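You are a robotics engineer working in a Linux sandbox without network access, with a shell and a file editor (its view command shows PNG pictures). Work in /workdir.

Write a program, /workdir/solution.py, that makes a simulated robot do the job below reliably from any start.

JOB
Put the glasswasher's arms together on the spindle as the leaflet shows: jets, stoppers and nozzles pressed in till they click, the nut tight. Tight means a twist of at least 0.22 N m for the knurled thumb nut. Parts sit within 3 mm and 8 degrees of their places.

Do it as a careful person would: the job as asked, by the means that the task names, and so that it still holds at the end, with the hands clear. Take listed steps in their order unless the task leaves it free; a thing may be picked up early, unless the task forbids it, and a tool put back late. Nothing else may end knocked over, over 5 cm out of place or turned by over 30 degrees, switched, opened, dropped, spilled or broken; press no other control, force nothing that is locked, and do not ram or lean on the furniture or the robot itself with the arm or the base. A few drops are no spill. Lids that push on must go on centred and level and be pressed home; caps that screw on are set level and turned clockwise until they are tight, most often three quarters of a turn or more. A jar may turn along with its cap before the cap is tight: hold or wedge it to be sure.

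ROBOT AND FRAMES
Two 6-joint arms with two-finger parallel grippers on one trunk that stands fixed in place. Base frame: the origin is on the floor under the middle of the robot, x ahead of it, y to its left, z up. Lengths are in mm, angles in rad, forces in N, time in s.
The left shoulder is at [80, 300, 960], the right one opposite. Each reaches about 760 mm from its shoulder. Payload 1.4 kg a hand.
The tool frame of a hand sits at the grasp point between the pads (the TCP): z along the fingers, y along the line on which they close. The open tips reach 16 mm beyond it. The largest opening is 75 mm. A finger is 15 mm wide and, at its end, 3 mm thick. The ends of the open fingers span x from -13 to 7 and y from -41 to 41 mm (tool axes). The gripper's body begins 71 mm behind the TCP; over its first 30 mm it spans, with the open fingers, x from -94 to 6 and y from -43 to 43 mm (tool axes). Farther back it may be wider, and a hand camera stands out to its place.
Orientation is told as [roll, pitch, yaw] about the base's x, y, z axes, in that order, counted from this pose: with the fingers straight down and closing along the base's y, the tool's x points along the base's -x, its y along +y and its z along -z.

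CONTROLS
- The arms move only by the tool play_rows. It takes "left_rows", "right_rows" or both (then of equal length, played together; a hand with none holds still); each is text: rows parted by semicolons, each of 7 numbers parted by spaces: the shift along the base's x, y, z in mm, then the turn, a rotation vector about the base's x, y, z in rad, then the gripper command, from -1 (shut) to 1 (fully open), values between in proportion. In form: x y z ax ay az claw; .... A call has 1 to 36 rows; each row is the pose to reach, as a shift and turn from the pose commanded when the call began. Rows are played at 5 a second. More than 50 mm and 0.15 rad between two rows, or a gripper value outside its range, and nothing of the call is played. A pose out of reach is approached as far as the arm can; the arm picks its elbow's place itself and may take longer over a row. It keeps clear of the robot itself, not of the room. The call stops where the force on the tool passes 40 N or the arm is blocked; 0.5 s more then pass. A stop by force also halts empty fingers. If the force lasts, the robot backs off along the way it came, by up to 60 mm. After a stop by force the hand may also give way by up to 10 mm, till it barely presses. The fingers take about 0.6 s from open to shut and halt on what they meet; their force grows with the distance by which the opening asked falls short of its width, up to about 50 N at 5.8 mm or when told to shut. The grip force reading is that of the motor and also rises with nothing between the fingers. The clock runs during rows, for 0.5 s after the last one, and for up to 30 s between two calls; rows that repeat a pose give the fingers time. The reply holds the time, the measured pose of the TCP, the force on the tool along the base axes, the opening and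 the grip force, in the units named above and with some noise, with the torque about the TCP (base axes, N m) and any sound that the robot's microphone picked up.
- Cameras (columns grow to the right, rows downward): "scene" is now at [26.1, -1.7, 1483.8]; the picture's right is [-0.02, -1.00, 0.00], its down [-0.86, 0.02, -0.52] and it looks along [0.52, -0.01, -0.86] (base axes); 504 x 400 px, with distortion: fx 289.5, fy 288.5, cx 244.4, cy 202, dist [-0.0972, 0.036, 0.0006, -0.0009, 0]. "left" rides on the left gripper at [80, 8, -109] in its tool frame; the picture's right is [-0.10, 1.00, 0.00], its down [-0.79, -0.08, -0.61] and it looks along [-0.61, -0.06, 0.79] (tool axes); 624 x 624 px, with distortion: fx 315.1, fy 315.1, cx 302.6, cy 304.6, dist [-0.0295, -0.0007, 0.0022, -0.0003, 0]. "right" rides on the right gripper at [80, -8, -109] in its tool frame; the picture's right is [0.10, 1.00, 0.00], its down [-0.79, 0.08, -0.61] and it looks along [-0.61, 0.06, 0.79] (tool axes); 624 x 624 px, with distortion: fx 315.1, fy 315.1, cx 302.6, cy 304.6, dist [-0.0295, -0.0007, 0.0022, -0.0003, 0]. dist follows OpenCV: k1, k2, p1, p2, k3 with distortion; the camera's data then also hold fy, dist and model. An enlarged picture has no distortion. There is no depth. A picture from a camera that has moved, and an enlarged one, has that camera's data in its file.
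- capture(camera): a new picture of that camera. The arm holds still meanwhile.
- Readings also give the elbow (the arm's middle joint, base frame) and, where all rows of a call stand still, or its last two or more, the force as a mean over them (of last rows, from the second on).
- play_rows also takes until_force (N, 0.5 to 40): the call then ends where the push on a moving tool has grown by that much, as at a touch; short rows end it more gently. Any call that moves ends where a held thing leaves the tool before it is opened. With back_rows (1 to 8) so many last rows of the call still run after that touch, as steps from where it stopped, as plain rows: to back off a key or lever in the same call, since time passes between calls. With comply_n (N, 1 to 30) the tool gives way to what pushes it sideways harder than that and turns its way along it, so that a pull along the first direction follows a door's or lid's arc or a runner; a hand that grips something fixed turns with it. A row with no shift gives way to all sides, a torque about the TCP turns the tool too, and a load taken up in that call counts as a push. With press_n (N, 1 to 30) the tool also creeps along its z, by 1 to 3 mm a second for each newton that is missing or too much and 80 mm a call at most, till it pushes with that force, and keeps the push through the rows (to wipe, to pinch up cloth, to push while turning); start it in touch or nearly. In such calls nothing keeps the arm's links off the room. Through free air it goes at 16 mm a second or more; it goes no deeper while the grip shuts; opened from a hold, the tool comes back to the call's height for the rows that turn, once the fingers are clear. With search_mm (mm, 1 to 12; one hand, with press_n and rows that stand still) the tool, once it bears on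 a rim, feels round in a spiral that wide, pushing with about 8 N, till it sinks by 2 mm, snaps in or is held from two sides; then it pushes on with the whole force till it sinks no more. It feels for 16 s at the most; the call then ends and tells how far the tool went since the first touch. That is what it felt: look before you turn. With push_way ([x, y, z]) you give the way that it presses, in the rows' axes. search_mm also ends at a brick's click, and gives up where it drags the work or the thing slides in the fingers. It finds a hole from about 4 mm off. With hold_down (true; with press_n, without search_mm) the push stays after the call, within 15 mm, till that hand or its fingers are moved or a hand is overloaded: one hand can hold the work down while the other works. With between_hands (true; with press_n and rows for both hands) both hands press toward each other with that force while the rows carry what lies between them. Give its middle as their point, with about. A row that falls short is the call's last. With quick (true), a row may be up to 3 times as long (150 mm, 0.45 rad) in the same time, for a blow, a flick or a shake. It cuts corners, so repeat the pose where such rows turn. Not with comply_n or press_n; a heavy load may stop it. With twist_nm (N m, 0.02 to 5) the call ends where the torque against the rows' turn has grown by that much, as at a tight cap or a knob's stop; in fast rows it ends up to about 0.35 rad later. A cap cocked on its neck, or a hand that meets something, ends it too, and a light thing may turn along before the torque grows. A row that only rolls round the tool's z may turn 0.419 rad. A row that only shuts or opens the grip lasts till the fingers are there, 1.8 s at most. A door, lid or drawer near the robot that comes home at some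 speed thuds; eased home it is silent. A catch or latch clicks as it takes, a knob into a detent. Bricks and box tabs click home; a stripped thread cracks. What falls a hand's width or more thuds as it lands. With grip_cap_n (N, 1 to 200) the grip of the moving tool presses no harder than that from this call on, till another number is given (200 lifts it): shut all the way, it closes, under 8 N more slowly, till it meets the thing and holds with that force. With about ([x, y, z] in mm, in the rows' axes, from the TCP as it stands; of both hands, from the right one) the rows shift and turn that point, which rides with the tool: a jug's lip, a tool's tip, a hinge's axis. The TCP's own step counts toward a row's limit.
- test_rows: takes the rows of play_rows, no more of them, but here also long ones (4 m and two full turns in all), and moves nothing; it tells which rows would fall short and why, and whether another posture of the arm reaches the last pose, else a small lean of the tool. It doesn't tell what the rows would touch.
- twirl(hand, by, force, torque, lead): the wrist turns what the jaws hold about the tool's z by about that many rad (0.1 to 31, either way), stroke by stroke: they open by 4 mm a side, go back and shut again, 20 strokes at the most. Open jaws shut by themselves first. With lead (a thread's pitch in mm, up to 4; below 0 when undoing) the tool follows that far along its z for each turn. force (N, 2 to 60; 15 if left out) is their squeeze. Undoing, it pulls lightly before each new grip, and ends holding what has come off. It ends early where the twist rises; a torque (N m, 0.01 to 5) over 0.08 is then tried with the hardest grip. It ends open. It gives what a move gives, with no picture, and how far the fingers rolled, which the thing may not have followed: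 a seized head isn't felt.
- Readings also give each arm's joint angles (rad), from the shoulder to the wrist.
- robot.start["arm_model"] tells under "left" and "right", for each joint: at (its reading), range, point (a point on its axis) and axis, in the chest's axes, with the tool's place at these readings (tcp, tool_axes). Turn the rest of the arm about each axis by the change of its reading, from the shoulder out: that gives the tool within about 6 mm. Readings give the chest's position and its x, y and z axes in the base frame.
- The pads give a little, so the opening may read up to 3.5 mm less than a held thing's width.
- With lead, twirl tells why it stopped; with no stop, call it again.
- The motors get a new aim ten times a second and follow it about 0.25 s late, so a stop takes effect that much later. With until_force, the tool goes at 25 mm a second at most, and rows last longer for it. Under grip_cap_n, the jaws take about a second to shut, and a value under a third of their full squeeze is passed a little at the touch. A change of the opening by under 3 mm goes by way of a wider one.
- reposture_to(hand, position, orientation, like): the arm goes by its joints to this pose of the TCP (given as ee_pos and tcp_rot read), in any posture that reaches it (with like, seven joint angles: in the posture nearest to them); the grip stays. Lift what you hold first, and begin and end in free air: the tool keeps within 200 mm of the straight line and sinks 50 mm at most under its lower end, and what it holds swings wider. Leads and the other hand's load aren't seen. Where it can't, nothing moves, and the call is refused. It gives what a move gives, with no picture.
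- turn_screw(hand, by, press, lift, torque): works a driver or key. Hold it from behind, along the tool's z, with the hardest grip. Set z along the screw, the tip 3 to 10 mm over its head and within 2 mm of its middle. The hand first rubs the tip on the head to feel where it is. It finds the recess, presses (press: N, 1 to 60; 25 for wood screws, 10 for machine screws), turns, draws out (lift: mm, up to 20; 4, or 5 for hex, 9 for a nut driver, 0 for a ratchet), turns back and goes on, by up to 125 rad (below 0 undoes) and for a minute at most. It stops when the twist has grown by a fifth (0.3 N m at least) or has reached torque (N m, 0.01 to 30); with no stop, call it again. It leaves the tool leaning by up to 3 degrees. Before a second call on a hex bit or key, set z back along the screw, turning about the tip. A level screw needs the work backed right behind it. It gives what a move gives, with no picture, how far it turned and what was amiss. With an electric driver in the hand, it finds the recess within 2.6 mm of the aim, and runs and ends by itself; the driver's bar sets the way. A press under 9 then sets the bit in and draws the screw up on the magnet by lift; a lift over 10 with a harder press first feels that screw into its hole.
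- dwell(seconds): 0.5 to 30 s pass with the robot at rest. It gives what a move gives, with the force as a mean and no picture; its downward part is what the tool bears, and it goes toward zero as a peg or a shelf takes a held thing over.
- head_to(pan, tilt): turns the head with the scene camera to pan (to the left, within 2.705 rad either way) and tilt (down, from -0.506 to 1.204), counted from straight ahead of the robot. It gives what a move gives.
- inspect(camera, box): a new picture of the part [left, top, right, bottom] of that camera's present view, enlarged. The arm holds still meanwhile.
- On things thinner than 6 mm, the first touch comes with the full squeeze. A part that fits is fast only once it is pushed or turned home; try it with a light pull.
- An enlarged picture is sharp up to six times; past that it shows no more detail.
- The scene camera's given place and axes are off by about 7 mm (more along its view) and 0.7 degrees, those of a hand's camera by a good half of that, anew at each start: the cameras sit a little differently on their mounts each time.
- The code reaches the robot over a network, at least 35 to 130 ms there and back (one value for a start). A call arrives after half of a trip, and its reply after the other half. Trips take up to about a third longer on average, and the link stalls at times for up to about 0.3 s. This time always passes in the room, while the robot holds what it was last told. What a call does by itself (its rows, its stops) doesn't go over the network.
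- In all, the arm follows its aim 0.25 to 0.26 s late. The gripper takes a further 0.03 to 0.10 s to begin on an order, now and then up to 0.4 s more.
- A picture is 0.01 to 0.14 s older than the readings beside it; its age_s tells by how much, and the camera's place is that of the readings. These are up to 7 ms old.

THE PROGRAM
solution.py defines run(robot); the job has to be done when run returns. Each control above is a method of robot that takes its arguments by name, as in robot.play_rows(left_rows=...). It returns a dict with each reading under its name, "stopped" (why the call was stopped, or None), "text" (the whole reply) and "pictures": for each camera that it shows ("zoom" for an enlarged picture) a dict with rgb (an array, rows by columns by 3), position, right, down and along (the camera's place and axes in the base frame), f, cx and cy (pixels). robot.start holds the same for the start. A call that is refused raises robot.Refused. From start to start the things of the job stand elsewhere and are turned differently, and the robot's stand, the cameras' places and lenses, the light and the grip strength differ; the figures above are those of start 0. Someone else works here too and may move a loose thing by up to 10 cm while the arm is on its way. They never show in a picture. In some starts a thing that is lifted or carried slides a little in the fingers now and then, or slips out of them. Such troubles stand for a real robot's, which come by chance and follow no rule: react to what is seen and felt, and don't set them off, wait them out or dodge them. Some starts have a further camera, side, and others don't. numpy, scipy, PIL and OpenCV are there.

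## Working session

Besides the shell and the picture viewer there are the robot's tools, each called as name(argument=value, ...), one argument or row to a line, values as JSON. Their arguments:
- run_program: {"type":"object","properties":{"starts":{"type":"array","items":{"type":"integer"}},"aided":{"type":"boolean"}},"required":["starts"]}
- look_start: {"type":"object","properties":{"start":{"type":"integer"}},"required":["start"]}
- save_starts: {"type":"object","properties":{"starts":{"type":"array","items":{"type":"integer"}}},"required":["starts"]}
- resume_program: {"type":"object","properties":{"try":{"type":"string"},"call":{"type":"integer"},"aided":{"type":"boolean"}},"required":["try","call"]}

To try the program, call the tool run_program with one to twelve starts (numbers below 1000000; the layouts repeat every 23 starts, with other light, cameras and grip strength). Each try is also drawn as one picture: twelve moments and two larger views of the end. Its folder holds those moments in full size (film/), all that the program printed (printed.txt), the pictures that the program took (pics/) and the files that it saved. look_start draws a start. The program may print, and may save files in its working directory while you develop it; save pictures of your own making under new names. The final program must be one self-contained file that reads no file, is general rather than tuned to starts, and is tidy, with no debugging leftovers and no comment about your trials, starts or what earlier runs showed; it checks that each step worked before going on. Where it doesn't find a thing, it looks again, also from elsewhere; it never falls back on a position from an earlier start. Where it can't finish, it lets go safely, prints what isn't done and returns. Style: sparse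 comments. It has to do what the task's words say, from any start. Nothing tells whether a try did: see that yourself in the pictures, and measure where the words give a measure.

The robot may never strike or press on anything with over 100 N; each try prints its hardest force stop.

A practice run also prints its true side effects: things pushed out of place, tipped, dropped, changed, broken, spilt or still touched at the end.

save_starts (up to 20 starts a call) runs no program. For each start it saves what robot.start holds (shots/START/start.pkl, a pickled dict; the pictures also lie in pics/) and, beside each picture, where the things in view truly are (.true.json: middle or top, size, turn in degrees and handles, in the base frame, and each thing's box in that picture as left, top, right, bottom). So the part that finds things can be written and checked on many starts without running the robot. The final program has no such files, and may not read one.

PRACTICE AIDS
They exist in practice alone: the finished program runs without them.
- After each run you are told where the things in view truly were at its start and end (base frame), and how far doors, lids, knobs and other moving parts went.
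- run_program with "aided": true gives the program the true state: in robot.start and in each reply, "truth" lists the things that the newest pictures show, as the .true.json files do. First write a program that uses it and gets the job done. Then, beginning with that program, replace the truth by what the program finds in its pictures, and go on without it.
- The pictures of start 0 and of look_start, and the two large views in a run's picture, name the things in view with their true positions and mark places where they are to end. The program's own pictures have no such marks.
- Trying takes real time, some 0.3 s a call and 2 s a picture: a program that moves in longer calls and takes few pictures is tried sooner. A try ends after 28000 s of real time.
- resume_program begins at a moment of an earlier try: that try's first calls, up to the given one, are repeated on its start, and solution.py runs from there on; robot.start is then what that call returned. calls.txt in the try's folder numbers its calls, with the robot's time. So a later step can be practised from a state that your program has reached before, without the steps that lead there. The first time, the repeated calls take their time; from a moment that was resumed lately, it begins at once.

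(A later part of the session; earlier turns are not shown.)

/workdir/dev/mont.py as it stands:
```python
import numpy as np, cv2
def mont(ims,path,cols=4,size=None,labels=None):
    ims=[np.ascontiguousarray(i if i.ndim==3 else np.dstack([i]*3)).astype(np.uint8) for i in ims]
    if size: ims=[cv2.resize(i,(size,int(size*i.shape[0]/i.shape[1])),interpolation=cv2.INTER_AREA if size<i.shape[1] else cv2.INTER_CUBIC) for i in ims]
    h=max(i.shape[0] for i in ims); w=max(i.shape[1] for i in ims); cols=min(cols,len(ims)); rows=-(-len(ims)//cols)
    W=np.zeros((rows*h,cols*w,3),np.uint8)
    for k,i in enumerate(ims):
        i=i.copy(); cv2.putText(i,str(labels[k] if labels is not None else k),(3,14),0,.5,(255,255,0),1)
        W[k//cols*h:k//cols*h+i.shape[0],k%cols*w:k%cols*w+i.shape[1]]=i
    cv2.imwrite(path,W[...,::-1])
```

```bash
cd /workdir && cat src/l_watch.py src/m_handling.py
```

```text
# The left hand's viewpoints (x, y, z, heading and lean in degrees); the right hand's mirror them.
VIEWPOINTS = [(300, 330, 990, 0, -5), (290, 510, 980, 25, 0), (390, 580, 960, 50, 10), (450, 560, 960, -30, 20),
              (500, 480, 950, 10, 22), (520, 330, 960, -5, 20), (470, 400, 920, -75, 30), (380, 300, 930, -100, -10),
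              (450, 230, 940, 65, 5), (510, 170, 960, -25, 25), (480, 80, 950, -70, 30), (400, 60, 950, 15, 20),
              (310, 110, 970, -20, -5)]


class Watch:
    """Both hands, and what their cameras tell of the table."""

    def __init__(self, robot):
        self.hands = [Hand(robot, side) for side in SIDES]
        self.active, self.scene = self.hands[0], Scene()
        self.spots = None  # points of the table among the things

    @property
    def stand(self):
        return self.scene.of(STAND)[0]

    def lacking(self):
        return [kind for kind in FIXTURES + PARTS if len(self.scene.of(kind)) < kind.count]

    def park(self, hand):
        if norm(gap(hand.pose, hand.home)[:3]) > 40:
            hand.travel(self.scene, hand.home)

    def take_turn(self, hand):
        for other in self.hands:
            if other is not hand:
                self.park(other)
        hand.lost |= hand is not self.active  # a stop of the other arm resets this one's command too
        self.active = hand

    def viewpoints(self, shift=(0, 0, 0), swing=0):
        return [(hand, frame(tool_axes(SIDES[hand.side] * (heading + swing) * DEG, lean * DEG),
                             (vec(x, y, z) + shift) * [1, SIDES[hand.side], 1]))
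                for hand in self.hands for x, y, z, heading, lean in VIEWPOINTS]

    def viewpoints_near(self, place, count=7):
        def remoteness(viewpoint):
            camera = viewpoint[0].camera_at(viewpoint[1])
            pixel = camera.project(place)
            seen = camera.local(place)[2] > 50 and camera.shows(pixel, 50)
            return norm(camera.eye - place) + 1e3 * (not seen or sample(covered(camera), pixel[None, None])[0, 0])

        viewpoints = self.viewpoints()
        return [viewpoints[k] for k in sorted(np.argsort([remoteness(viewpoint) for viewpoint in viewpoints])[:count])]

    def photograph(self, viewpoints):
        pictures = []
        for hand, pose in viewpoints:
            try:
                self.take_turn(hand)
                hand.travel(self.scene, pose)
            except Trouble:
                continue
            if hand.opening < 70:
                hand.set_opening(75)
            pictures.append(hand.look())
        return pictures

    def calibrate(self, pictures):
        calibration = Calibration({hand.side: hand.chain for hand in self.hands}, pictures)
        calibration.align_pairs()
        calibration.adjust()
        for hand in self.hands:
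            own = [picture for picture in pictures if picture.side == hand.side]
            share = fit_fingers(hand.chain, own)
            note("fingers", hand.side, len(own), share, gap(hand.chain.grip, np.eye(4)))  #dev
            white = np.median([gripper_grey(picture) for picture in own], 0)
            for picture in own:
                picture.white, picture.tool = white, picture.tool @ hand.chain.grip
            hand.lens = own[0]

    def survey(self):
        pictures = self.photograph(self.viewpoints())
        self.calibrate(pictures)
        find_things(self.scene, Overhead(pictures), FIXTURES + PARTS, 3.)
        if len(self.scene.things) < 8:
            raise Trouble("the things are not to be seen")
        change = levelling(self.scene)
        note("levelling", apply(change, [500, 0, 740]) - [500, 0, 740], turn_of(change[:3, :3]) / DEG)  #dev
        for hand in self.hands:
            hand.chain.rebase(change)
        for picture in pictures:
            picture.pose, picture.tool = change @ picture.pose, change @ picture.tool
        for thing in self.scene.things[1:]:
            thing.pose = change @ thing.pose
            if thing.kind in (STAND, RACK, WASH, RINSE):
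                thing.pose = level(np.r_[thing.pose[:2, 3], TABLE], yaw_of(thing.pose))
        for thing in self.scene.things[1:]:
            thing.pose, share = identify(thing.kind, thing.pose, self.scene.without(thing), pictures)
            note("found", thing, share)  #dev
            if thing.kind.round and share < .55:
                self.scene.things.remove(thing)
        find_things(self.scene, Overhead(pictures), FIXTURES + PARTS)
        keep("survey", pictures)  #dev
        note("second find", *[f"{fmt(t)} {t.share:.2f}" for t in self.scene.things[-3:]], len(self.scene.things))  #dev
        if self.lacking():
            self.search(lambda: not self.lacking(), first=1)
        if not self.scene.of(STAND):
            raise Trouble("the stand is not to be seen")
        outline = np.vstack([apply(thing.pose, thing.kind.solids[0].points) for thing in self.scene.things[1:]])
        planes = ConvexHull(outline[:, :2]).equations
        grid = np.array(list(product(range(300, 640, 15), range(-540, 541, 15), [TABLE])))
        self.spots = grid[(grid[:, :2] @ planes[:, :2].T + planes[:, 2] < 0).all(1)]

    def review(self, pictures):
        """Brings what is known of the loose parts up to date."""
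        for thing in self.scene.loose():
            others = self.scene.without(thing)
            if len(others.views(pictures, thing.middle, thing.kind.radius * .7)) >= 3:
                pose, share = identify(thing.kind, thing.pose, others, pictures)
                if share < .25:
                    note("gone", thing, share)  #dev
                    self.scene.things.remove(thing)
                elif norm(apply(pose, thing.kind.centre) - thing.middle) > 2.5 or pose[:3, 2] @ thing.pose[:3, 2] < .95:
                    note("moved", thing, "to", Thing(thing.kind, pose), share)  #dev
                    thing.pose = pose
        known = len(self.scene.things)  #dev
        find_things(self.scene, Overhead(pictures), FIXTURES + PARTS, 1.5)
        note("review", *[f"{fmt(t)} {t.share:.2f}" for t in self.scene.things[known:]], "lacking", [k.name for k in self.lacking()])  #dev
        keep("review", (self, pictures))  #dev

    def search(self, found, place=None, first=0):
        """Looks round a place, then over the whole table from changing viewpoints, till found() says so."""
        rounds = [self.viewpoints(), self.viewpoints((-15, -45, -10), 25), self.viewpoints((-40, 40, 25), -25)][first:]
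        for viewpoints in ([] if place is None else [self.viewpoints_near(place)]) + rounds:
            self.review(self.photograph(viewpoints))
            if found():
                return


class Handling(Watch):
    """Picks things up and puts them down."""

    def __init__(self, robot):
        super().__init__(robot)
        self.shunned = []  # poses of the tool at grasps that have come to nothing
        self.origin = None  # where the held thing was taken from

    def planner(self, bold=False):
        return Planner(self.hands, self.scene, self.shunned, bold)

    def close_up(self, hand, kind, point):
        return hand.zoom(point, kind.radius + 14 if kind.round else 70)

    def sight(self, picture, thing, point):
        """A close-up of a point of a thing, with all that may hide it there."""
        held = [(hand.held.kind.solids, hand.pose @ hand.hold) for hand in self.hands if hand.held not in (None, thing)]
        picture = copy(picture)
        picture.blocked = covered(picture, held, int(picture.f / 220))
        ray, radius = np.linspace(picture.eye, point, 60), 35 if thing.kind.round else 100
        near = [other for other in self.scene.without(thing, self.active.held).things
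                if other.distance(ray, radius + 1).min() < radius]
        return picture, [(gripper(picture.opening)[:-2], picture.tool)] + [(o.kind.solids, o.pose) for o in near]

    def measure(self, hand, thing, point):
        """Looks closely at a thing; tells whether it is still about where it was, or None if it is hidden."""
        kind = thing.kind
        view = self.sight(self.close_up(hand, kind, point), thing, point)
        if len(outline(view[0], kind.solids, thing.pose, view[1])[0]) < 35:
            note("measure", thing, "hidden")  #dev
            show("hidden", view[0], (kind.solids, thing.pose))  #dev
            return None
        pose, share = close_fit(view, kind.solids, thing.pose, slack(kind, thing.pose, 1.2), kind.centre)
        guesses = [(thing.pose, slack(kind, thing.pose, 5) * (1, 1, 1, 1, 1, 2))]
        if kind.stem:
            guesses.insert(0, (flipped(kind, thing.pose), slack(kind, flipped(kind, thing.pose), 1.2)))
        for start, spread in guesses:
            if share < (.7 if kind.round else .55) and not thing.fitted:
                other = close_fit(view, kind.solids, start, spread, kind.centre)
                note("  other", share, other[1])  #dev
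                if other[1] > max(share + .1, .55):
                    pose, share = other
        there = share > .55 or share > .3 and (filling([view], kind, pose) > .4 if kind.round else share > .4)
        note("measure", thing, share, gap(pose, thing.pose)[:3], gap(pose, thing.pose)[3:] / DEG, there)  #dev
        show("measure", view[0], (kind.solids, pose), text=f"{share:.2f}")  #dev
        if there:
            thing.pose = pose
        return bool(there)

    def measure_hold(self, hand, picture=None):
        """Finds how the held thing sits in the fingers; tells whether it has slid or swivelled."""
        thing, kind = hand.held, hand.held.kind
        picture = picture or self.close_up(hand, kind, apply(hand.pose, hand.pinch))
        tool, pinch = picture.tool, apply(inverse(hand.hold), hand.pinch)
        expected, view = tool @ hand.hold, self.sight(picture, thing, apply(tool, hand.pinch))
        across = unit(np.cross(tool[:3, 1], UP))
        axes = np.kron(np.eye(2), np.c_[across, tool[:3, 1], np.cross(across, tool[:3, 1])])
        pose, share = close_fit(view, kind.solids, expected, axes * vec(.8, .4, 1.6, .02, .08, .02), pinch, 2.)
        if share < .62:
            spread = axes * vec(2, .4, 3, .2 if kind.round else .03, .15, .08)
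            wider = close_fit(view, kind.solids, expected, spread, pinch, 2.)
            note("  wider", share, wider[1])  #dev
            if wider[1] > share + .08:
                pose, share = wider
        change = gap(pose @ frame(position=pinch), expected @ frame(position=pinch))
        note("hold", kind.name, share, change[:3], change[3:] / DEG)  #dev
        show("hold", picture, (kind.solids, pose), text=f"{share:.2f}")  #dev
        if share < .3:
            return False
        hand.take(thing, inverse(tool) @ pose, hand.pinch, hand.width)
        return norm(change[:3]) > 3 or norm(change[3:]) > 4 * DEG

    def look_at(self, thing, skip=0):
        """Takes a hand to where its camera has a clear view of a thing; further such places differ in heading."""
        others, options, headings = self.scene.without(thing), [], []
        for hand, heading, lean, back in product(self.hands, HEADINGS, vec(0, 20, 35) * DEG, (0, 50)):
            tool = frame(tool_axes(heading, lean), thing.middle + turn(heading * UP) @ [-back, 0, 60])
            if (awkward := posture_cost(hand, tool)) is not None:
                options.append((awkward + (hand is not self.active) + back / 200, hand, heading, tool))
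        for _, hand, heading, tool in sorted(options, key=lambda option: option[0]):
            q = hand.chain.reach(tool)
            if (q is None or any(abs(wrap(heading - other)) < .6 for other in headings)
                    or hand.clearance(self.scene, tool, 75, q) < 8 or hidden(hand, others, tool, thing.middle)):
                continue
            headings.append(heading)
            if len(headings) > skip:
                self.take_turn(hand)
                if hand.opening < 70 and hand.chain.reach(moved(tool, 40 * UP)) is not None:
                    hand.travel(self.scene, moved(tool, 40 * UP))
                hand.set_opening(75)
                hand.travel(self.scene, tool)
                return hand
        return None

    def shows_there(self, thing, within):
        """Whether a look from here, or else from two other sides, shows a thing that near its pose."""
        pose = thing.pose
        for skip in (None, 0, 1):
            hand = self.active if skip is None else self.look_at(thing, skip)
            if hand and self.measure(hand, thing, thing.middle) and norm(gap(thing.pose, pose)[:3]) < within:
                return True
            thing.pose = pose
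        return False

    def grip(self, grasp):
        hand, thing = grasp.hand, grasp.thing
        note("grip", hand.side, thing, grasp.tool, "open", grasp.opening, "lift", grasp.lift)  #dev
        self.take_turn(hand)
        hand.set_opening(grasp.opening)
        hand.travel(self.scene, moved(grasp.tool, grasp.lift))
        thing.pose, hand.width, site = grasp.pose, grasp.width, apply(grasp.tool, grasp.pinch)
        if self.measure(hand, thing, site) is False:
            raise Missing(thing)
        change = thing.pose @ inverse(grasp.pose)
        shift, swivel = apply(change, site) - site, turn_of(change[:3, :3])
        if norm(shift) > 5 or norm(swivel) > 15 * DEG:
            raise Trouble("it lies otherwise")
        self.shunned.append(grasp.tool)
        tool = level(site + shift, swivel[2]) @ level(-site) @ grasp.tool
        for share in (.55, .2, 0):
            hand.nudge(moved(tool, share * grasp.lift), grasp.pinch, 8.)
            note("  stage", share, apply(hand.pose, grasp.pinch) - apply(moved(tool, share * grasp.lift), grasp.pinch))  #dev
        miss = hand.settle_at(tool, grasp.pinch, 1.3)
        note("  at grasp", miss, gap(hand.pose, tool)[3:] / DEG)  #dev
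        if self.measure(hand, thing, site) is False:
            raise Missing(thing)
        if norm(miss) > 3.5:
            raise Trouble("the hand does not settle")
        hand.set_opening(0)
        note("  closed", hand.opening, hand.reply[hand.side + "_finger_force"], "width", grasp.width)  #dev
        if not grasp.width - 4.5 < hand.opening < grasp.width + 2:
            raise Missing(thing)
        hand.take(thing, squeezed(thing.kind, inverse(hand.pose) @ thing.pose, grasp.site), grasp.pinch, grasp.width)
        self.origin = Goal(thing.kind, [thing.pose], drop=10.)

    def pick(self, grasp):
        self.grip(grasp)
        hand = grasp.hand
        hand.weight, start = grasp.thing.kind.weight, hand.pose
        hand.follow(hand.line(moved(start, 4 * UP)) + hand.line(moved(start, grasp.lift), moved(start, 4 * UP)), 12.)
        self.measure_hold(hand)
        return hand

    def carry(self, hand, goal):
        """Brings the held thing over its goal; tells the pose it is to have there and how high it is let go."""
        for _ in range(3):
            plan = self.planner().put(hand, hand.held, hand.hold, hand.width, goal)
            if plan is None:
                break
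            _, tool, drop = plan
            pose = tool @ hand.hold
            note("carry", tool, "drop", drop)  #dev
            hand.travel(self.scene, moved(tool, goal.rise * UP))
            if not self.measure_hold(hand):
                return pose, drop
        raise Trouble("no way to put it down")

    def lower(self, hand, pose, height, step=4., **options):
        """Takes the held thing to a height over a pose; tells how far above that it stays."""
        tool = moved(pose @ inverse(hand.hold), height * UP)
        if hand.follow(hand.line(tool)[:-1] + [hand.near_angles(tool, hand.spot)], step, **options):
            raise Trouble("stopped on the way")
        note("  lower", height, hand.foot - pose[:3, 3], gap(hand.pose @ hand.hold, pose)[3:] / DEG, "F", hand.force)  #dev
        return hand.foot[2] - pose[2, 3] - height

    def let_go(self, hand, play, rise, rests=True, retreat=0.):
        if rests and hand.weight:
            hand.weight = 0.
            hand.relax()
        hand.release()
        hand.set_opening(hand.width + 2 * play)
        if retreat:
            hand.glide(moved(hand.pose, -retreat * hand.pose[:3, 2]), 6.)
        hand.rise(rise)

    def set_down(self, hand, goal):
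        thing = hand.held
        pose, drop = self.carry(hand, goal)
        self.lower(hand, pose, drop + 8, 8.)
        for depth in (1.5, 5):
            if self.lower(hand, pose, drop - depth, free=False) > depth - 1 and not drop:
                break
        self.let_go(hand, goal.play, goal.rise - drop, not drop, goal.retreat)
        thing.pose = goal.poses[0] if thing.kind.round else pose
        if goal.retreat or self.measure(hand, thing, apply(pose @ inverse(hand.hold), hand.pinch)) is False:
            raise Missing(thing)

    def put_away(self, hand):
        """Sets the held thing down on a free spot, or else back where it was."""
        planner, thing = self.planner(), hand.held
        goals = [*islice(planner.stopovers(thing, self.spots), 20), self.origin,
                 *islice(planner.stopovers(thing, self.spots, "lying"), 30 * thing.kind.round)]
        for goal in goals:
            if planner.put(hand, thing, hand.hold, hand.width, goal):
                return self.set_down(hand, goal)
        self.drop_gently(hand)

    def drop_gently(self, hand):
        """Lets go just over a free spot, however the thing is held."""
        thing, others = hand.held, self.scene.without(hand.held)
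        axes = [level((0, 0, 0), yaw) @ frame(hand.pose[:3, :3]) for yaw in sorted(HEADINGS, key=abs)]
        for goal, tool in product(islice(self.planner().stopovers(thing, self.spots), 12), axes):
            points = apply(tool @ hand.hold, thing.kind.skin)
            tool = moved(tool, goal.poses[0][:3, 3] - np.r_[points.mean(0)[:2], points[:, 2].min() - 3])
            tool = moved(tool, max(3 - hand.clearance(Scene([]), tool, hand.width + 14), 0) * UP)
            if (q := hand.chain.reach(tool)) is not None and hand.room_at(others, q) > 1.5:
                hand.travel(self.scene, tool)
                self.let_go(hand, 7, 30, False)
                raise Missing(thing)
        raise Trouble("nowhere to put it down")

    def tow(self, grasp, changes):
        hand, thing = grasp.hand, grasp.thing
        self.grip(grasp)
        start, before = hand.pose, thing.pose
        hand.follow([hand.line(change @ start, change @ start)[-1] for change in changes], 12., free=False)
        after = hand.pose @ hand.hold
        self.let_go(hand, 7, 40)
        thing.pose = level(np.r_[after[:2, 3], before[2, 3]], yaw_of(after))
        if not self.shows_there(thing, 5):
            raise Missing(thing)

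    def shove(self, thing):
        """Pushes a small part to where it can be gripped, if there is a way, and has it sought anew."""
        if plan := thing.kind.round and self.planner().shove(thing):
            hand, first, last = plan
            note("shove", hand.side, thing, first, last)  #dev
            self.take_turn(hand)
            hand.set_opening(0)
            hand.travel(self.scene, moved(first, 30 * UP))
            before = thing.middle
            if self.measure(hand, thing, before) is not False:
                first, last = (moved(tool, thing.middle - before) for tool in (first, last))
                for height in (16, 6, 0):
                    hand.nudge(moved(first, height * UP), step=8.)
                hand.settle_at(first, within=1.5)
                hand.glide(last, 4., free=False)
                hand.rise(30)
            raise Missing(thing)
```

```bash
cd /workdir && cat src/b_kinematics.py src/g_arm.py src/h_scene.py
```

```text
class Chain:
    """An arm's kinematics as the motors tell it, and a fitted model of the true arm."""

    HOME = vec(0, 0, np.pi / 2, np.pi / 2, np.pi / 2, 0)
    # Errors: a shift and turn before each joint, the camera's mount, sag, and each joint's play.
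    MEAN = np.r_[0, 0, 0, 0, -.85 * DEG, 0, 0, 0, 0, 0, .3 * DEG, 0, np.zeros(30),
                 vec(.03, .01, .48, .9) * DEG, vec(-.17, -.05, -.01, -.05, -.09, -.08) * DEG]
    SPREAD = np.r_[(np.array([[10, 5, 3, .15, .45, .35], [.4, .3, .5, .1, .45, .1], [.4, .3, .5, .1, .4, .1],
                              [.6, .3, .4, .1, 2.6, .1], [.3, .3, .4, 1.5, .1, .1], [.3, .3, .5, .5, .1, 2.9],
                              [2.8, 2.8, 2.6, .3, .3, .3]]) * [1, 1, 1, DEG, DEG, DEG]).ravel(),
                   vec(.02, .02, .15, .25) * DEG, np.full(6, .03 * DEG)]

    def __init__(self, model, chest):
        self.at = np.array(model["at"])[JOINTS]
        self.limits = np.array(model["range"])[JOINTS]
        self.points = np.array(model["point"])[JOINTS] + chest
        self.axes = unit(np.array(model["axis"])[JOINTS])
        self.tool = frame(nearest_rotation(np.array(model["tool_axes"]).T), np.array(model["tcp"]) + chest)
        self.tool, self.axes, self.points = self.walk(self.HOME)[:3]
        self.at = self.HOME
        self.shoulder = self.points[0]
        self.errors = self.MEAN.copy()
        self.grip = np.eye(4)  # the fingers' true frame within the flange's tool frame

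    def walk(self, q, links=None):
        rotation, shift = np.eye(3), np.zeros(3)
        axes, points, frames = [], [], []
        for j in range(6):
            p = self.points[j]
            frames.append(rotation)
            if links is not None:
                step = turn(links[j, 3:])
                shift = shift + rotation @ (links[j, :3] + p - step @ p)
                rotation = rotation @ step
            axes.append(rotation @ self.axes[j])
            points.append(rotation @ p + shift)
            step = turn(self.axes[j] * (q[j] - self.at[j]))
            shift = shift + rotation @ (p - step @ p)
            rotation = rotation @ step
        return frame(rotation, shift) @ self.tool, np.array(axes), np.array(points), frames

    def forward(self, q):
        return self.walk(q)[0]

    def weight_moments(self, q):
        tool, axes, p, _ = self.walk(q)
        masses = [(1, 1.4, (p[1] + p[2]) / 2), (2, 1.1, (p[2] + p[3]) / 2), (4, .8, (p[3] + p[5]) / 2),
                  (5, .9, apply(tool, [-44, 0, -110]))]
        moments = np.zeros(6)
        for last, mass, centre in masses:
            lever = centre - p[:last + 1]
            moments[:last + 1] += mass * 9.81e-3 * (axes[:last + 1, 1] * lever[:, 0] - axes[:last + 1, 0] * lever[:, 1])
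        return moments[1:5]

    def true_walk(self, q, play):
        bent = q + self.errors[46:] * play
        bent[1:5] += self.errors[42:46] * self.weight_moments(q)
        return self.walk(bent, self.errors[:36].reshape(6, 6))

    def true_tool(self, q, play=0.):
        return self.true_walk(q, play)[0] @ self.grip

    def true_camera(self, picture):
        """The camera's true pose and its derivatives by the errors."""
        q = picture.joints
        tool, axes, points, frames = self.true_walk(q, picture.play)
        mount = inverse(self.forward(q)) @ picture.read
        pose = tool @ moved(mount, self.errors[36:39], self.errors[39:42])
        blocks = []
        for axes_j, origin in zip(frames + [tool[:3, :3]], [*points, pose[:3, 3]]):
            blocks.append(np.block([[axes_j, skew(origin - pose[:3, 3]) @ axes_j], [np.zeros((3, 3)), axes_j]]))
        by_joint = np.c_[np.cross(axes, pose[:3, 3] - points), axes].T
        blocks += [by_joint[:, 1:5] * self.weight_moments(q), by_joint * picture.play]
        return pose, np.hstack(blocks)

    def place(self, picture):
        picture.pose = self.true_camera(picture)[0]
        picture.tool = self.true_tool(picture.joints, picture.play)

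    def rebase(self, change):
        """Carries the whole true arm along with a change of the world's frame."""
        pivot = self.points[0]
        self.errors[:3] = apply(change, pivot + self.errors[:3]) - pivot
        self.errors[3:6] = turn_of(change[:3, :3] @ turn(self.errors[3:6]))

    def angles(self, pose):
        """Closed-form angles of the elbow-up posture for an ideal arm, or None."""
        p = self.points
        offset = apply(inverse(self.tool), [p[5, 0], p[5, 1], p[4, 2]])
        wrist = apply(pose, offset) - self.shoulder
        bearing = np.arctan2(wrist[1], wrist[0])
        axes = turn(-bearing * UP) @ pose[:3, :3]
        pitch = np.arctan2(axes[0, 2], -axes[2, 2])
        drop = p[3, 2] - p[4, 2]
        u = norm(wrist[:2]) - drop * np.sin(pitch) - (p[1, 0] - p[0, 0])
        v = wrist[2] + drop * np.cos(pitch) - (p[1, 2] - p[0, 2])
        upper, fore = norm(p[2] - p[1]), norm(p[3] - p[2])
        bend = (u * u + v * v - upper ** 2 - fore ** 2) / (2 * upper * fore)
        if abs(bend) > 1.06:
            return None
        bend = np.arccos(np.clip(bend, -1, 1))
        shoulder = np.arctan2(u, v) - np.arctan2(fore * np.sin(bend), upper + fore * np.cos(bend))
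        elbow = bend + np.arcsin((p[3, 2] - p[2, 2]) / fore)
        across = np.arcsin(np.clip(axes[1, 2], -1, 1))
        rest = turn([-across, 0, 0]) @ turn([0, pitch, 0]) @ axes
        signs = np.sign(self.axes.sum(1))
        return vec(bearing * signs[0], shoulder, elbow, np.pi - pitch - shoulder - elbow,
                   np.pi / 2 + across * signs[4], np.arctan2(-rest[0, 1], rest[1, 1]) * signs[5])

    def solve(self, pose, forward=None):
        """Angles at which the given forward map, by default the motors' own, yields the pose."""
        forward = forward or self.forward
        aim = pose
        for _ in range(8):
            q = self.angles(aim)
            if q is None:
                return None
            miss = inverse(forward(q)) @ pose
            if norm(miss[:3, 3]) < .03 and np.trace(miss) > 4 - 1e-7:
                return q
            aim = aim @ miss
        return q if norm(miss[:3, 3]) < .5 else None

    def room(self, q):
        """Least distance of any joint from its end or from the stretched elbow."""
        return min((q - self.limits[:, 0]).min(), (self.limits[:, 1] - q).min(), q[2] - .45)

    def reach(self, pose, margin=.04):
        """Motor angles that bring the true tool to the pose, or None."""
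        q = self.angles(pose)
        if q is None or self.room(q) < -.3:
            return None
        q = self.solve(pose, self.true_tool)
        return q if q is not None and self.room(q) >= margin else None


class Arm:
    """Moves one arm. Each motor trails its command by a lag of friction, and each link its motor by some play."""

    STIFFNESS = vec(80, 80, 80, 10, 10, 10)  # N m per rad
    BAND = vec(6, 22, 15, 14, 10, 11) / 1000

    def __init__(self, robot, side):
        self.robot, self.side = robot, side
        self.chain = Chain(robot.start["arm_model"][side], np.array(robot.start["chest position"]))
        self.ahead, self.behind = self.BAND.copy(), -self.BAND  # the lags, which are learnt on the way
        self.motors = np.array(robot.start[side + "_joint angles"])[JOINTS]
        self.claw, self.play, self.bend, self.lost = 1., np.zeros(6), 0., False
        self.clicks = []  # 1 for each plug heard to snap in, -1 for each heard to pop out
        self.weight, self.spot = 0., np.zeros(3)  # what the tool carries, and where on it that and any push act
        self.read(robot.start)
        self.aim = self.motors

    @property
    def slack(self):
        return np.maximum(-self.chain.errors[46:], 1e-5)

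    @property
    def q(self):
        return self.motors - self.slack * self.play

    @property
    def pose(self):
        return self.chain.true_tool(self.q)

    @property
    def clicked(self):
        return self.clicks[-1:] == [1]

    def listen(self, reply):
        self.clicks += [1 if word == "snap" else -1 for word in re.findall("snap|pop", str(reply.get("heard")))]
        return reply

    def pass_through(self, motors):
        self.play = np.clip(self.play + (motors - self.motors) / self.slack, -1, 1)
        self.motors = motors

    def read(self, reply):
        roll, pitch, yaw = reply[self.side + "_tcp_rot"]
        axes = turn(yaw * UP) @ turn([0, pitch, 0]) @ turn([roll, 0, 0]) @ TOOL_DOWN
        joints = np.array(reply[self.side + "_joint angles"])[JOINTS]
        finer = self.chain.solve(frame(axes, reply[self.side + "_ee_pos"]))
        self.pass_through(joints if finer is None or np.abs(finer - joints).max() > .05 else finer)
        self.opening = reply[self.side + "_opening"]
        self.force = np.array(reply.get(self.side + "_mean force", reply[self.side + "_ft_force"]))
        self.torque = np.array(reply[self.side + "_torque"])
        self.reply = self.listen(reply)

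    def wait(self, seconds):
        self.read(self.robot.dwell(seconds=seconds))

    def send(self, aims, claw=None, **options):
        """Plays commanded joint angles as rows; tells why the call was stopped, if it was."""
        self.claw = self.claw if claw is None else claw
        for first in range(0, len(aims), 36):
            origin = self.chain.forward(self.aim)
            rows = [[*gap(self.chain.forward(aim), origin), self.claw] for aim in aims[first:first + 36]]
            text = "; ".join(" ".join(f"{value:.5f}" for value in row) for row in rows)
            self.read(self.robot.play_rows(**{self.side + "_rows": text}, **options))
            self.aim = aims[first + len(rows) - 1]
            self.lost |= any("out of reach" in key for key in self.reply)
            if self.reply["stopped"]:
                self.aim, self.bend, self.lost = self.motors, 0., True
                break
        return self.reply["stopped"]

    def resync(self):
        """After a stop the command is no longer known; this sets it anew."""
        if self.lost:
            pose = self.chain.forward(self.motors)
            angles = Rotation.from_matrix(pose[:3, :3] @ TOOL_DOWN).as_euler("xyz")
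            try:
                self.listen(self.robot.reposture_to(hand=self.side, position=pose[:3, 3].tolist(),
                                                    orientation=angles.tolist(), like=np.insert(self.motors, 2, 0).tolist()))
                self.aim, self.bend, self.lost = self.motors, 0., False
                self.wait(.5)
            except self.robot.Refused:
                pass

    def rows_to(self, start, end, step):
        """Even joint steps in which the tool goes no farther than step."""
        count = int(np.abs(end - start)[:3].max() / .12) + 1
        while True:
            path = np.linspace(start, end, count + 1)
            poses = [self.chain.forward(q) for q in path]
            worst = max(max(norm(g[:3]) / step, norm(g[3:]) / .14) for g in map(gap, poses[1:], poses))
            if worst <= 1:
                return list(path[1:])
            count = max(count + 1, int(count * worst))

    def follow(self, path, step=45., rest=2, pause=False, free=True, push=0., **options):
        """Takes the links through these angles, each led by its lag, and eases out. A joint that stays is unloaded."""
        self.resync()
        aims, start, last, way = [self.aim], self.motors, self.q, np.zeros(6)
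        for q in path:
            moves = np.abs(q - last) > .0007
            if pause and not moves.any() and q is not path[-1]:
                continue
            way, last = np.where(moves, np.sign(q - last), way), np.where(moves, q, last)
            lead = np.select([way > 0, way < 0], [self.ahead, self.behind], (self.ahead + self.behind) / 2)
            bend = self.bending(q) * (self.weight - push)
            if len(aims) == 1 and step < 45:
                aims += self.rows_to(self.aim, start + .85 * lead + (self.bend if push else bend), 45.)
            elif pause and len(aims) > 1:
                aims += [aims[-1]]
            motors = np.where(way, last + self.slack * way, start)
            aims += self.rows_to(aims[-1], motors + lead + bend, step)
            if q is not path[-1]:
                self.pass_through(motors)
        aims[-1:] = [aims[-1] + share * (aims[-2] - aims[-1]) for share in (.4, .1, 0)]
        self.bend = bend
        stopped = self.send(aims[1:] + aims[-1:] * rest, **options)
        lag = self.aim - self.motors - bend
        LAGS.append((self.side, start, self.motors, way, lag, step, free, self.ahead.copy(), self.behind.copy()))  #dev
        if free and not self.lost:
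            slid = (np.abs(self.motors - start) > .003) | (way * lag > way * lead)
            learn = (.7 if step < 5 else .35) * slid * (way * lag > 0) * (np.abs(lag) < 3 * self.BAND)
            self.ahead += learn * (way > 0) * (lag - self.ahead)
            self.behind += learn * (way < 0) * (lag - self.behind)
        return stopped

    def jacobian(self, point, q=None):
        _, axes, points, _ = self.chain.true_walk(self.q if q is None else q, 0.)
        return np.c_[np.cross(axes, point - points), axes].T

    def near_angles(self, goal, point):
        """Angles that bring a point of the tool to its place at the goal and spare the wrist small changes."""
        q = self.chain.reach(goal, -.02)
        if q is None:
            raise Trouble("out of reach")
        spared = (np.abs(q - self.q) < .012) & (np.arange(6) >= 4)
        q = np.where(spared, self.q, q)
        miss = apply(goal, point) - apply(self.chain.true_tool(q), point)
        q[:3] += np.linalg.solve(self.jacobian(apply(goal, point), q)[:3, :3], miss)
        return q

    def nudge(self, goal, point=(0, 0, 0), step=3., **options):
        return self.follow([self.near_angles(goal, point)], step, **options)

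    def swing(self, place, q=None):
        """How a place on the tool moves with the base, the shoulder and the wrist's pitch."""
        return self.jacobian(place, q)[:3, [0, 1, 3]]

    def line_up(self, point, target, within, tries=6):
        """Trims base and wrist till a swing of the shoulder alone would take a point of the tool to the target."""
        for left in range(tries, -1, -1):
            place = apply(self.pose, point)
            slopes = self.swing(place)
            change = np.linalg.solve(slopes, target - place)
            misses = np.abs(change) * norm(np.cross(slopes.T, unit(slopes[:, 1])))
            note("    line_up", misses * np.sign(change), "height", place[2] - target[2])  #dev
            if misses.max() < within * (1.5 - left / tries / 2) or not left:
                return misses.max()
            change *= misses > .6 * within
            height = (place + slopes @ change - target)[2]
            change[1] = (5 - height) / slopes[2, 1] * (height < 2.5)
            self.follow([self.q + np.insert(change, [2, 3, 3], 0)], 6., 1)

    def swing_by(self, point, rise, **options):
        """Raises or lowers a point of the tool with the shoulder alone."""
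        self.follow([self.q + np.eye(6)[1] * rise / self.swing(apply(self.pose, point))[2, 1]], 5., 1, **options)

    def bending(self, q):
        """How far each joint yields to a newton that pushes the spot up."""
        return self.jacobian(apply(self.chain.true_tool(q), self.spot), q)[2] / self.STIFFNESS / 1000

    def give(self):
        """How far the spot then yields."""
        return 1000 * self.bending(self.q) ** 2 @ self.STIFFNESS

    def push(self, goal, force):
        """Bears down with a force, bending each joint just as far as that takes."""
        return self.follow([self.near_angles(goal, self.spot)], 12., free=False, push=force)

    def relax(self):
        """Takes the command back to where the joints are, so that the tool presses no more."""
        self.follow([self.q], 20., 1, free=False)

    def line(self, end, start=None, step=15.):
        """Joint angles along a straight line of the true tool."""
        start = self.pose if start is None else start
        whole = gap(end, start)
        count = int(max(norm(whole[:3]) / step, norm(whole[3:]) / .1)) + 1
        path = [self.chain.reach(moved(start, *np.split(whole * k / count, 2)), -.02) for k in range(1, count + 1)]
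        if any(q is None for q in path):
            raise Trouble("out of reach")
        return path

    def glide(self, end, step=20., **options):
        return self.follow(self.line(end, step=step), step, **options)

    def set_opening(self, opening, **options):
        self.send([self.aim] * 2, float(np.clip(opening / 37.5 - 1, -1, 1)), **options)

    def look(self, window=None):
        """A picture of the hand camera, or of a window of its view."""
        if window is None:
            data = self.listen(self.robot.capture(camera=self.side))["pictures"][self.side]
        else:
            data = self.listen(self.robot.inspect(camera=self.side, box=window))["pictures"]["zoom"]
        picture = Picture(data, self.side, self.motors, self.play, self.opening)
        self.chain.place(picture)
        return picture


class Thing:
    def __init__(self, kind, pose):
        self.kind, self.pose = kind, pose
        self.fitted = False

    @property
    def middle(self):
        return apply(self.pose, self.kind.centre)

    @property
    def upright(self):
        return tilt_of(self.pose) < 25 * DEG

    def distance(self, points, within=30.):
        """Each point's distance from the thing, exact only up to within."""
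        local = apply(inverse(self.pose), points)
        result = np.full(len(points), within)
        near = np.flatnonzero((np.abs(local - self.kind.centre) < self.kind.half + within).all(1))
        if len(near):
            local = local[near]
            low, high = local.min(0) - within, local.max(0) + within
            for solid in self.kind.solids:
                if (solid.low < high).all() and (solid.high > low).all():
                    result[near] = np.minimum(result[near], solid.distance(local))
        return result


class Scene:
    """What is known of the things on the table."""

    def __init__(self, things=None):
        self.things = [Thing(PLATFORM, np.eye(4))] if things is None else things

    def of(self, *kinds):
        return [thing for thing in self.things if thing.kind in kinds]

    def loose(self, *kinds):
        return [thing for thing in self.of(*kinds or PARTS) if not thing.fitted]

    def without(self, *things):
        return Scene([thing for thing in self.things if thing not in things])

    def plus(self, *things):
        return Scene(self.things + list(things))

    def ground(self, points):
        """Height of the table, the stand's plates or the rack under each point."""
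        height = np.full(points.shape[:-1], TABLE)
        for thing in self.of(STAND, RACK):
            local = apply(inverse(thing.pose), points)[..., :2]
            for solid in thing.kind.solids[:2]:
                height[(np.abs(local) < solid.high[:2]).all(-1)] = TABLE + solid.high[2]
        return height

    def clearance(self, points, berth=0., within=15., table=True):
        """The least distance of these points from the table and the things, less their berth."""
        gaps = np.minimum(points[:, 2] - TABLE, within) if table else np.full(len(points), within)
        low, high = points.min(0), points.max(0)
        for thing in self.things:
            centre = apply(thing.pose, thing.kind.centre)
            reach = np.abs(thing.pose[:3, :3]) @ thing.kind.half + within
            if (centre - reach < high).all() and (centre + reach > low).all():
                gaps = np.minimum(gaps, thing.distance(points, within))
        return (gaps - berth).min()

    def views(self, pictures, point, radius, most=6):
        """The nearest pictures that show this place, each with what may stand in the way."""
        views = []
        for picture in sorted(pictures, key=lambda p: norm(p.eye - point)):
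            depth = picture.local(point)[2]
            if depth < 40 or not picture.shows(picture.project(point), 8 - max(radius - 25, 0) * picture.f / depth):
                continue
            hiding = [(gripper(picture.opening)[:-2], picture.tool)]
            ray = np.linspace(picture.eye, point, 60)
            hiding += [(thing.kind.solids, thing.pose) for thing in self.things
                       if thing.distance(ray, radius + 6).min() < radius + 5]
            around = point + vec((0, 0, 4), (.6, 0, 0), (-.6, 0, 0), (0, .6, 0), (0, -.6, 0)) * [radius, radius, 1]
            if in_sight(picture, around, hiding).sum() >= 3:
                views.append((picture, hiding))
            if len(views) == most:
                break
        return views
```

```bash
cd /workdir && cat dev/seg.sh dev/sum.sh; for s in 0 4 11; do echo "== $s"; grep -n "strokes\|!! trouble" runs/036_start$s/log.txt | tail -8 | cut -c1-220; done
```

```text
#!/bin/bash
# seg.sh RUN_START lo hi [egrep pattern]
awk -F'[][ ]' -v a=$2 -v b=$3 '$2>=a && $2<=b' /workdir/runs/$1/log.txt | sed -E "s/ t[0-9]* c[0-9]*\]/]/; s/reply (play_rows|reposture_to|dwell) //; s/ +/ /g; s/\[ /[/g; s/ \]/]/g; s/~+\^+//" | grep -aE "${4:-.}" | cut -c1-${W:-130}
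#!/bin/bash
# compact account of a run's logs
for f in /workdir/runs/$1_start${2:-*}/log.txt; do echo "## $f" | sed 's,/workdir/runs/,,'; grep -aE "${3:-== fit|!! |relay|review|STOP|END|Error}" $f | cut -c1-${W:-150}; done
== 0
419:[449 t992 c245] strokes right 42.00 95.00 -40.00
420:[450 t996 c245] !! trouble Trouble('out of reach') ^^^^^^^^^^^^^^^^^^^^^^^^^^^^^^^^^^^^^^^^^^^^^^^^^^^^^^
422:[451 t998 c248] strokes right 42.00 95.00 -40.00
423:[452 t1002 c248] !! trouble Trouble('out of reach') ^^^^^^^^^^^^^^^^^^^^^^^^^^^^^^^^^^^^^^^^^^^^^^^^^^^^^^
425:[453 t1003 c251] strokes right 42.00 95.00 -40.00
426:[454 t1007 c251] !! trouble Trouble('out of reach') ^^^^^^^^^^^^^^^^^^^^^^^^^^^^^^^^^^^^^^^^^^^^^^^^^^^^^^
428:[455 t1009 c254] strokes right 42.00 95.00 -40.00
429:[456 t1013 c254] !! trouble Trouble('out of reach') ^^^^^^^^^^^^^^^^^^^^^^^^^^^^^^^^^^^^^^^^^^^^^^^^^^^^^^
== 4
489:[554 t1243 c348] strokes right 42.00 100.00 -45.00
490:[555 t1246 c348] !! trouble Trouble('out of reach') ^^^^^^^^^^^^^^^^^^^^^^^^^^^^^^^^^^^^^^^^^^^^^^^^^^^^^^
492:[556 t1247 c350] strokes right 42.00 100.00 -45.00
493:[557 t1250 c350] !! trouble Trouble('out of reach') ^^^^^^^^^^^^^^^^^^^^^^^^^^^^^^^^^^^^^^^^^^^^^^^^^^^^^^
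495:[558 t1252 c353] strokes right 42.00 100.00 -45.00
496:[559 t1255 c353] !! trouble Trouble('out of reach') ^^^^^^^^^^^^^^^^^^^^^^^^^^^^^^^^^^^^^^^^^^^^^^^^^^^^^^
498:[560 t1257 c355] strokes right 42.00 100.00 -45.00
499:[561 t1260 c355] !! trouble Trouble('out of reach') ^^^^^^^^^^^^^^^^^^^^^^^^^^^^^^^^^^^^^^^^^^^^^^^^^^^^^^
== 11
430:[477 t1014 c229] strokes left 42.00 25.00 -85.00
431:[479 t1020 c229] !! trouble Trouble('out of reach') ^^^^^^^^^^^^^^^^^^^^^^^^^^^^^^^^^^^^^^^^^^^^^^^^^^^^^^
433:[480 t1021 c231] strokes left 42.00 25.00 -85.00
434:[481 t1025 c231] !! trouble Trouble('out of reach') ^^^^^^^^^^^^^^^^^^^^^^^^^^^^^^^^^^^^^^^^^^^^^^^^^^^^^^
436:[482 t1026 c234] strokes left 42.00 25.00 -85.00
437:[483 t1030 c234] !! trouble Trouble('out of reach') ^^^^^^^^^^^^^^^^^^^^^^^^^^^^^^^^^^^^^^^^^^^^^^^^^^^^^^
439:[484 t1032 c237] strokes left 42.00 25.00 -85.00
440:[485 t1036 c237] !! trouble Trouble('out of reach') ^^^^^^^^^^^^^^^^^^^^^^^^^^^^^^^^^^^^^^^^^^^^^^^^^^^^^^
```

```bash
cd /workdir && cat dev/harness.py dev/lib.py; ls runs/036_start0/keep | tail -20
```

```text
# dev harness: logging, call counting, checkpoints
import hashlib,io,traceback
class Abort(BaseException): pass
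LIMIT=[1e18]; TROUBLES=[99]
LAGS=[]; LOG=[None]; SPY=[None]; COUNT=[0]
def fmt(x):
    if isinstance(x,Thing): return f"{x.kind.name}@{x.pose[:3,3].round(1)} yaw{yaw_of(x.pose)/DEG:.1f} tilt{tilt_of(x.pose)/DEG:.1f}"
    if isinstance(x,np.ndarray) and x.shape==(4,4):
        return f"T{x[:3,3].round(1)} h{np.arctan2(-x[0,1],x[1,1])/DEG:.0f} l{np.arctan2(-x[2,0],-x[2,2])/DEG:.0f}"
    if isinstance(x,(float,np.floating)): return f"{x:.2f}"
    return str(x)
def note(*a):
    line=f"[{SPY[0].n if SPY[0] else 0} t{getattr(SPY[0],'t',0):.0f} c{time.process_time():.0f}] "+" ".join(map(fmt,a))
    if LOG[0]: print(line,file=LOG[0],flush=True)
    else: print(line)
    if a and isinstance(a[0],str) and a[0]=='!! trouble':
        TROUBLES[0]-=1
        if TROUBLES[0]==-1: raise Abort('troubles')
class Spy:
    def __init__(s,robot,n=0): s.t=0; s.r=robot; s.n=n; s.start=robot.start; s.Refused=robot.Refused; s.last=None
    def __getattr__(s,name):
        f=getattr(s.r,name)
        def g(**k):
            try: out=f(**k)
            except s.Refused as e:
                note('REFUSED',name,e); raise
            s.n+=1
            s.t=out.get('t',getattr(s,'t',0))
            if time.time()>LIMIT[0]: LIMIT[0]=1e18; raise Abort('wall time')
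            if 'truth' in out: s.truth=out['truth']
            if name not in('capture','inspect'):
                odd={k:v for k,v in out.items() if not k.startswith(('left_','right_','chest','head')) and k not in('t','text','pictures','truth') and v and 'joints allow' not in k and k!='stops so far'}
                if odd: note('  reply',name,odd)
                s.last=out
            return out
        return g
def _names(): return {id(v):k for k,v in globals().items() if isinstance(v,(type,Kind)) and (isinstance(v,Kind) or v.__module__ in('builtins',globals().get('__name__')) and k[0].isupper())}
class _P(pickle.Pickler):
    def persistent_id(s,o):
        if isinstance(o,Spy): return ('robot',)
        if id(o) in s.names: return ('name',s.names[id(o)])
        if isinstance(o,np.ndarray) and o.dtype==np.uint8 and o.size>1e5:
            f=os.path.abspath('arr/'+hashlib.md5(o.tobytes()).hexdigest()+'.png'); os.makedirs('arr',exist_ok=True)
            if not os.path.exists(f): cv2.imwrite(f,o,[cv2.IMWRITE_PNG_COMPRESSION,1])
            return ('arr',f)
class _U(pickle.Unpickler):
    def persistent_load(s,p):
        return SPY[0] if p[0]=='robot' else globals()[p[1]] if p[0]=='name' else cv2.imread(p[1])
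def keep(tag,obj):
    if not LOG[0]: return
    os.makedirs('keep',exist_ok=True); p=_P(open(f'keep/{SPY[0].n:04d}_{tag}.pkl','wb')); p.names=_names(); p.dump(obj)
def fetch(path): return _U(open(sorted(glob.glob(path))[-1],'rb')).load()
def show(tag,picture,*things,text=''):
    if not LOG[0]: return
    im=gam(picture.rgb,.7).copy(); os.makedirs('dbg',exist_ok=True)
    with open('dbg/meta.pkl','ab') as f: pickle.dump((SPY[0].n,tag,{k:v for k,v in picture.__dict__.items() if k not in('rgb','blocked')},[(next((k.name for k in FIXTURES+PARTS if k.solids is s),None),p) for s,p in things]),f)
    for k,(solids,pose) in enumerate(things): draw(im,picture,solids,pose,[(gripper(picture.opening)[:-2],picture.tool)],[(0,255,0),(255,0,255),(0,255,255)][k%3],spacing=7)
    im=flip(im); cv2.putText(im,f'{SPY[0].n} {tag} {text}',(4,18),0,.6,(255,255,0),2)
    os.makedirs('dbg',exist_ok=True); COUNT[0]+=1; cv2.imwrite(f'dbg/{SPY[0].n:04d}_{COUNT[0]%100:02d}_{tag}.jpg',im[...,::-1])
def begin(robot,checkpoint=None):
    LOG[0]=open('log.txt','w'); n=int(os.path.basename(sorted(glob.glob(checkpoint))[-1])[:4]) if checkpoint else 0
    SPY[0]=Spy(robot,n)
    return fetch(checkpoint) if checkpoint else SPY[0]
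NAMES={'blue jet':'blue wash jet','yellow jet':'yellow wash jet','nozzle':'red rinse nozzle','stopper':'end stopper','bush':'bearing bush','sleeve':'spacer sleeve','nut':'knurled thumb nut','wash arm':'plastic wash arm','rinse arm':'steel rinse arm'}
def truth(job,hand,seat,shift=None):
    T=[t for t in getattr(SPY[0],'truth',None) or [] if t['name']==NAMES[seat.kind.name]]
    if not T: return
    mine=apply(hand.pose@hand.hold,seat.kind.centre) if hand.held else apply(seat.pose,seat.kind.centre)
    t=min(T,key=lambda t:norm(mine-t['centre'])); st=[t['centre'] for t in SPY[0].truth if 'stand' in t['name'] or 'spindle' in t['name']]
    note('  truth',seat.kind.name,hand.side,t['centre'],t['tilt'],t['yaw'],'believed',None if shift is None else mine-apply(seat.pose,seat.kind.centre)-shift,'seat',seat.pose[:3,3],'tool',hand.pose,'stand',st[:1])
def upgrade(w):
    for h in w.hands:
        d=h.__dict__
        if 'q' in d: d['motors']=d.pop('q'); d['play']=d.pop('way'); d['heard']=''
        d.setdefault('bend',0.); d.setdefault('weight',0.); d.setdefault('spot',np.zeros(3))
    return w

def dev_run(robot,checkpoint=None,minutes=60,troubles=8,before=None):
    LIMIT[0]=time.time()+60*minutes; TROUBLES[0]=troubles; t0=time.time()
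    job=begin(robot,checkpoint)
    if not checkpoint: job=Job(job)
    try:
        if before: job=before(job)
        try: job.assemble()
        except (Hopeless,Trouble) as e: note('STOP',repr(e))
        keep('end',job); job.stand_back()
    except Abort as e: note('STOP abort',e)
    except Exception: note('STOP crash',traceback.format_exc())
    import resource
    pickle.dump(LAGS,open('lags.pkl','wb'))
    left=[seat.kind.name for step in job.steps for seat in step if not seat.done] if isinstance(job,Job) else '?'
    note('END left',len(left),left[:1],'wall',(time.time()-t0)/60,'MB',resource.getrusage(0).ru_maxrss//1024)
import glob,pickle,sys,os,time
sys.path.insert(0,'/workdir/dev')
for _f in sorted(glob.glob('/workdir/src/*.py')): exec(compile(open(_f).read(),_f,'exec'))
from mont import mont
np.set_printoptions(precision=2,suppress=True,linewidth=200)
def load_old(path):
    L=pickle.load(open(path+'/log.pkl','rb')); am=L[0]['read']['arm_model']
    chains={h:Chain(am[h],vec(0,0,960)) for h in SIDES}; P=[]; qp={h:np.array(am[h]['at'])[JOINTS] for h in SIDES}; pl={h:np.zeros(6) for h in SIDES}
    for l in L:
        h=l['hand']; q=np.array(l['read'][h+'_joint angles'])[JOINTS]
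        pl[h]=np.clip(pl[h]+(q-qp[h])/.004,-1,1); qp[h]=q
        p=Picture(l['pic'],h,q,pl[h],l['read'][h+'_opening']); p.tag=l['tag']; chains[h].place(p); P.append(p)
    truth=list({(t['name'],tuple(t['centre'])):t for l in L for t in l['read'].get('truth',[])}.values())
    return chains,P,truth
def revive(ds):
    out=[]
    for d in ds:
        p=Picture.__new__(Picture); p.__dict__.update(d); out.append(p)
    return out
def loadP(path): return revive(pickle.load(open(path,'rb')))
def flip(im): return np.ascontiguousarray(im[::-1,::-1])
def draw(im,p,solids,pose,hidden=(),col=(0,255,0),k=1,spacing=3):
    pts,_,_=outline(p,solids,pose,hidden,spacing)
    for u in p.project(apply(pose,pts)): cv2.circle(im,tuple(((u+.5)*k*16-8).round().astype(int)),10,col,-1,cv2.LINE_AA,4)
    return im
def gam(im,g=.6): return (255*(im/255.)**g).astype(np.uint8)
def load_run(path):
    S=pickle.load(open(path+'/S.pkl','rb')); am=S['start']['arm_model']
    chains={h:Chain(am[h],np.array(S['start']['chest position'])) for h in SIDES}
    P=loadP(path+'/P.pkl')
    truth=list({(t['name'],tuple(np.round(t['centre']))):t for t in S['truth']}.values())
    return chains,P,truth
exec(compile(open('/workdir/dev/harness.py').read(),'/workdir/dev/harness.py','exec'))
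def from_json(job,path,opening):
    import json
    d=json.load(open(path+'.json')); d['rgb']=cv2.imread(path+'.png')[...,::-1].copy()
    return d
def metas(run):
    import json
    J=[(f[:-5],json.load(open(f))) for f in sorted(glob.glob(run+'/pics/*zoom.json'))]; out=[]; f=open(run+'/dbg/meta.pkl','rb')
    while True:
        try: n,tag,d,th=pickle.load(f)
        except EOFError: return out
        p=revive([d])[0]; p.path=min(J,key=lambda j:norm(p.read[:3,3]-j[1]['position'])+abs(p.f-j[1]['f'])+99*norm(p.read[:3,2]-j[1]['along']))[0]+'.png'; out.append((n,tag,p,th))
def load(p): p.rgb=cv2.imread(p.path)[...,::-1].copy(); return p
0433_step.pkl
0435_step.pkl
0437_step.pkl
0438_step.pkl
0440_step.pkl
0441_step.pkl
0443_step.pkl
0444_step.pkl
0446_step.pkl
0447_step.pkl
0448_step.pkl
0449_step.pkl
0450_step.pkl
0451_step.pkl
0452_step.pkl
0453_step.pkl
0454_step.pkl
0455_step.pkl
0456_step.pkl
0457_end.pkl
```

```bash
cd /workdir && W=170 dev/seg.sh 036_start0 420 440; echo; W=170 dev/seg.sh 036_start11 450 466
```

```text
[421] hold nut 0.84 [-0.06 0.43 -0.29] [-0.05 -0.16 0.02]
[421] carry T[538.4 -48.8 876.4] h30 l29 drop 0.00
[423] hold nut 0.77 [-0.08 -0.03 0.01] [-0.36 -0.29 -0.01]
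[424] lower 30.50 [2.82 -0.21 32.21] [-0.32 -0.6 -0.14] F [-5.1 -2.19 -2.01]
[425] lower 23.50 [1.37 -0.38 22.98] [-0.51 -0.23 -0.1] F [4.85 2. -0.31]
[426] hold nut 0.82 [-0.19 0.3 -0.19] [0.14 0.31 -0.]
[426] aim 0.93 [0.12 0.12 0.05]
[426] truth nut right [548.0, -49.0, 884.0] 1 14.00 believed [2. 0.49 22.74] seat [544.1 -44.98 853.5] tool T[540.8 -48.4 899.4] h30 l29 stand []
[426] line_up [0.58 0. 1.33] height 7.24
[427] line_up [0.39 0. 0.68] height 6.48
[428] swung 0 [-1.22 -1.13 -5.29] F [-3.4 -2.2 1.5]
[428] entered nut right T[538.3 -49.6 888.] h30 l27 0 nudge [-1.22 -1.13 -5.29]
[430] twist -60.00 [-1.01 1.08 0.93] F [-2.17 -1.51 1.33]
[432] strokes right 42.00 95.00 -40.00
[433] !! trouble Trouble('out of reach') ^^^^^^^^^^^^^^^^^^^^^^^^^^^^^^^^^^^^^^^^^^^^^^^^^^^^^^
[433] !! recover Trouble out of reach
[435] strokes right 42.00 95.00 -40.00
[437] !! trouble Trouble('out of reach') ^^^^^^^^^^^^^^^^^^^^^^^^^^^^^^^^^^^^^^^^^^^^^^^^^^^^^^
[437] !! recover Trouble out of reach
[438] strokes right 42.00 95.00 -40.00
[440] !! trouble Trouble('out of reach') ^^^^^^^^^^^^^^^^^^^^^^^^^^^^^^^^^^^^^^^^^^^^^^^^^^^^^^
[440] !! recover Trouble out of reach

[450] lower 30.50 [0.35 0.74 32.06] [-0.03 -0.14 -0.2] F [-5.77 3.59 -2.56]
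[451] lower 23.50 [-0.04 1.02 21.8] [0.15 0.15 -0.19] F [5.14 -2.67 -0.36]
[452] hold nut 0.84 [-0. 0.07 0.1] [-0. -0.04 -0.02]
[452] aim 0.95 [0.01 -0.03 -0.01]
[452] truth nut left [547.0, 0.0, 883.0] 1 0.00 believed [0.89 0.46 21.91] seat [552.77 -4.99 853.5] tool T[548.6 -2.2 898.1] h-30 l29 stand []
[452] line_up [0.92 0. 0.03] height 6.41
[453] line_up [0.8 0. 0.28] height 6.10
[454] swung 0 [0.46 0.59 0.37] F [-3. 1.5 1.4]
[455] pushed nudge [-0.86 0.85 -5.45] F [5.29 -2.68 0.75]
[455] entered nut left T[546.9 -1.8 887.2] h-30 l29 0 push [-0.86 0.85 -5.45]
[457] twist -34.29 [-0.26 -0.26 0.97] F [-4.69 1.9 1.34]
[459] strokes left 42.00 25.00 -85.00
[460] !! trouble Trouble('out of reach') ^^^^^^^^^^^^^^^^^^^^^^^^^^^^^^^^^^^^^^^^^^^^^^^^^^^^^^
[460] !! recover Trouble out of reach
[462] strokes left 42.00 25.00 -85.00
[464] !! trouble Trouble('out of reach') ^^^^^^^^^^^^^^^^^^^^^^^^^^^^^^^^^^^^^^^^^^^^^^^^^^^^^^
[464] !! recover Trouble out of reach
[465] strokes left 42.00 25.00 -85.00
```

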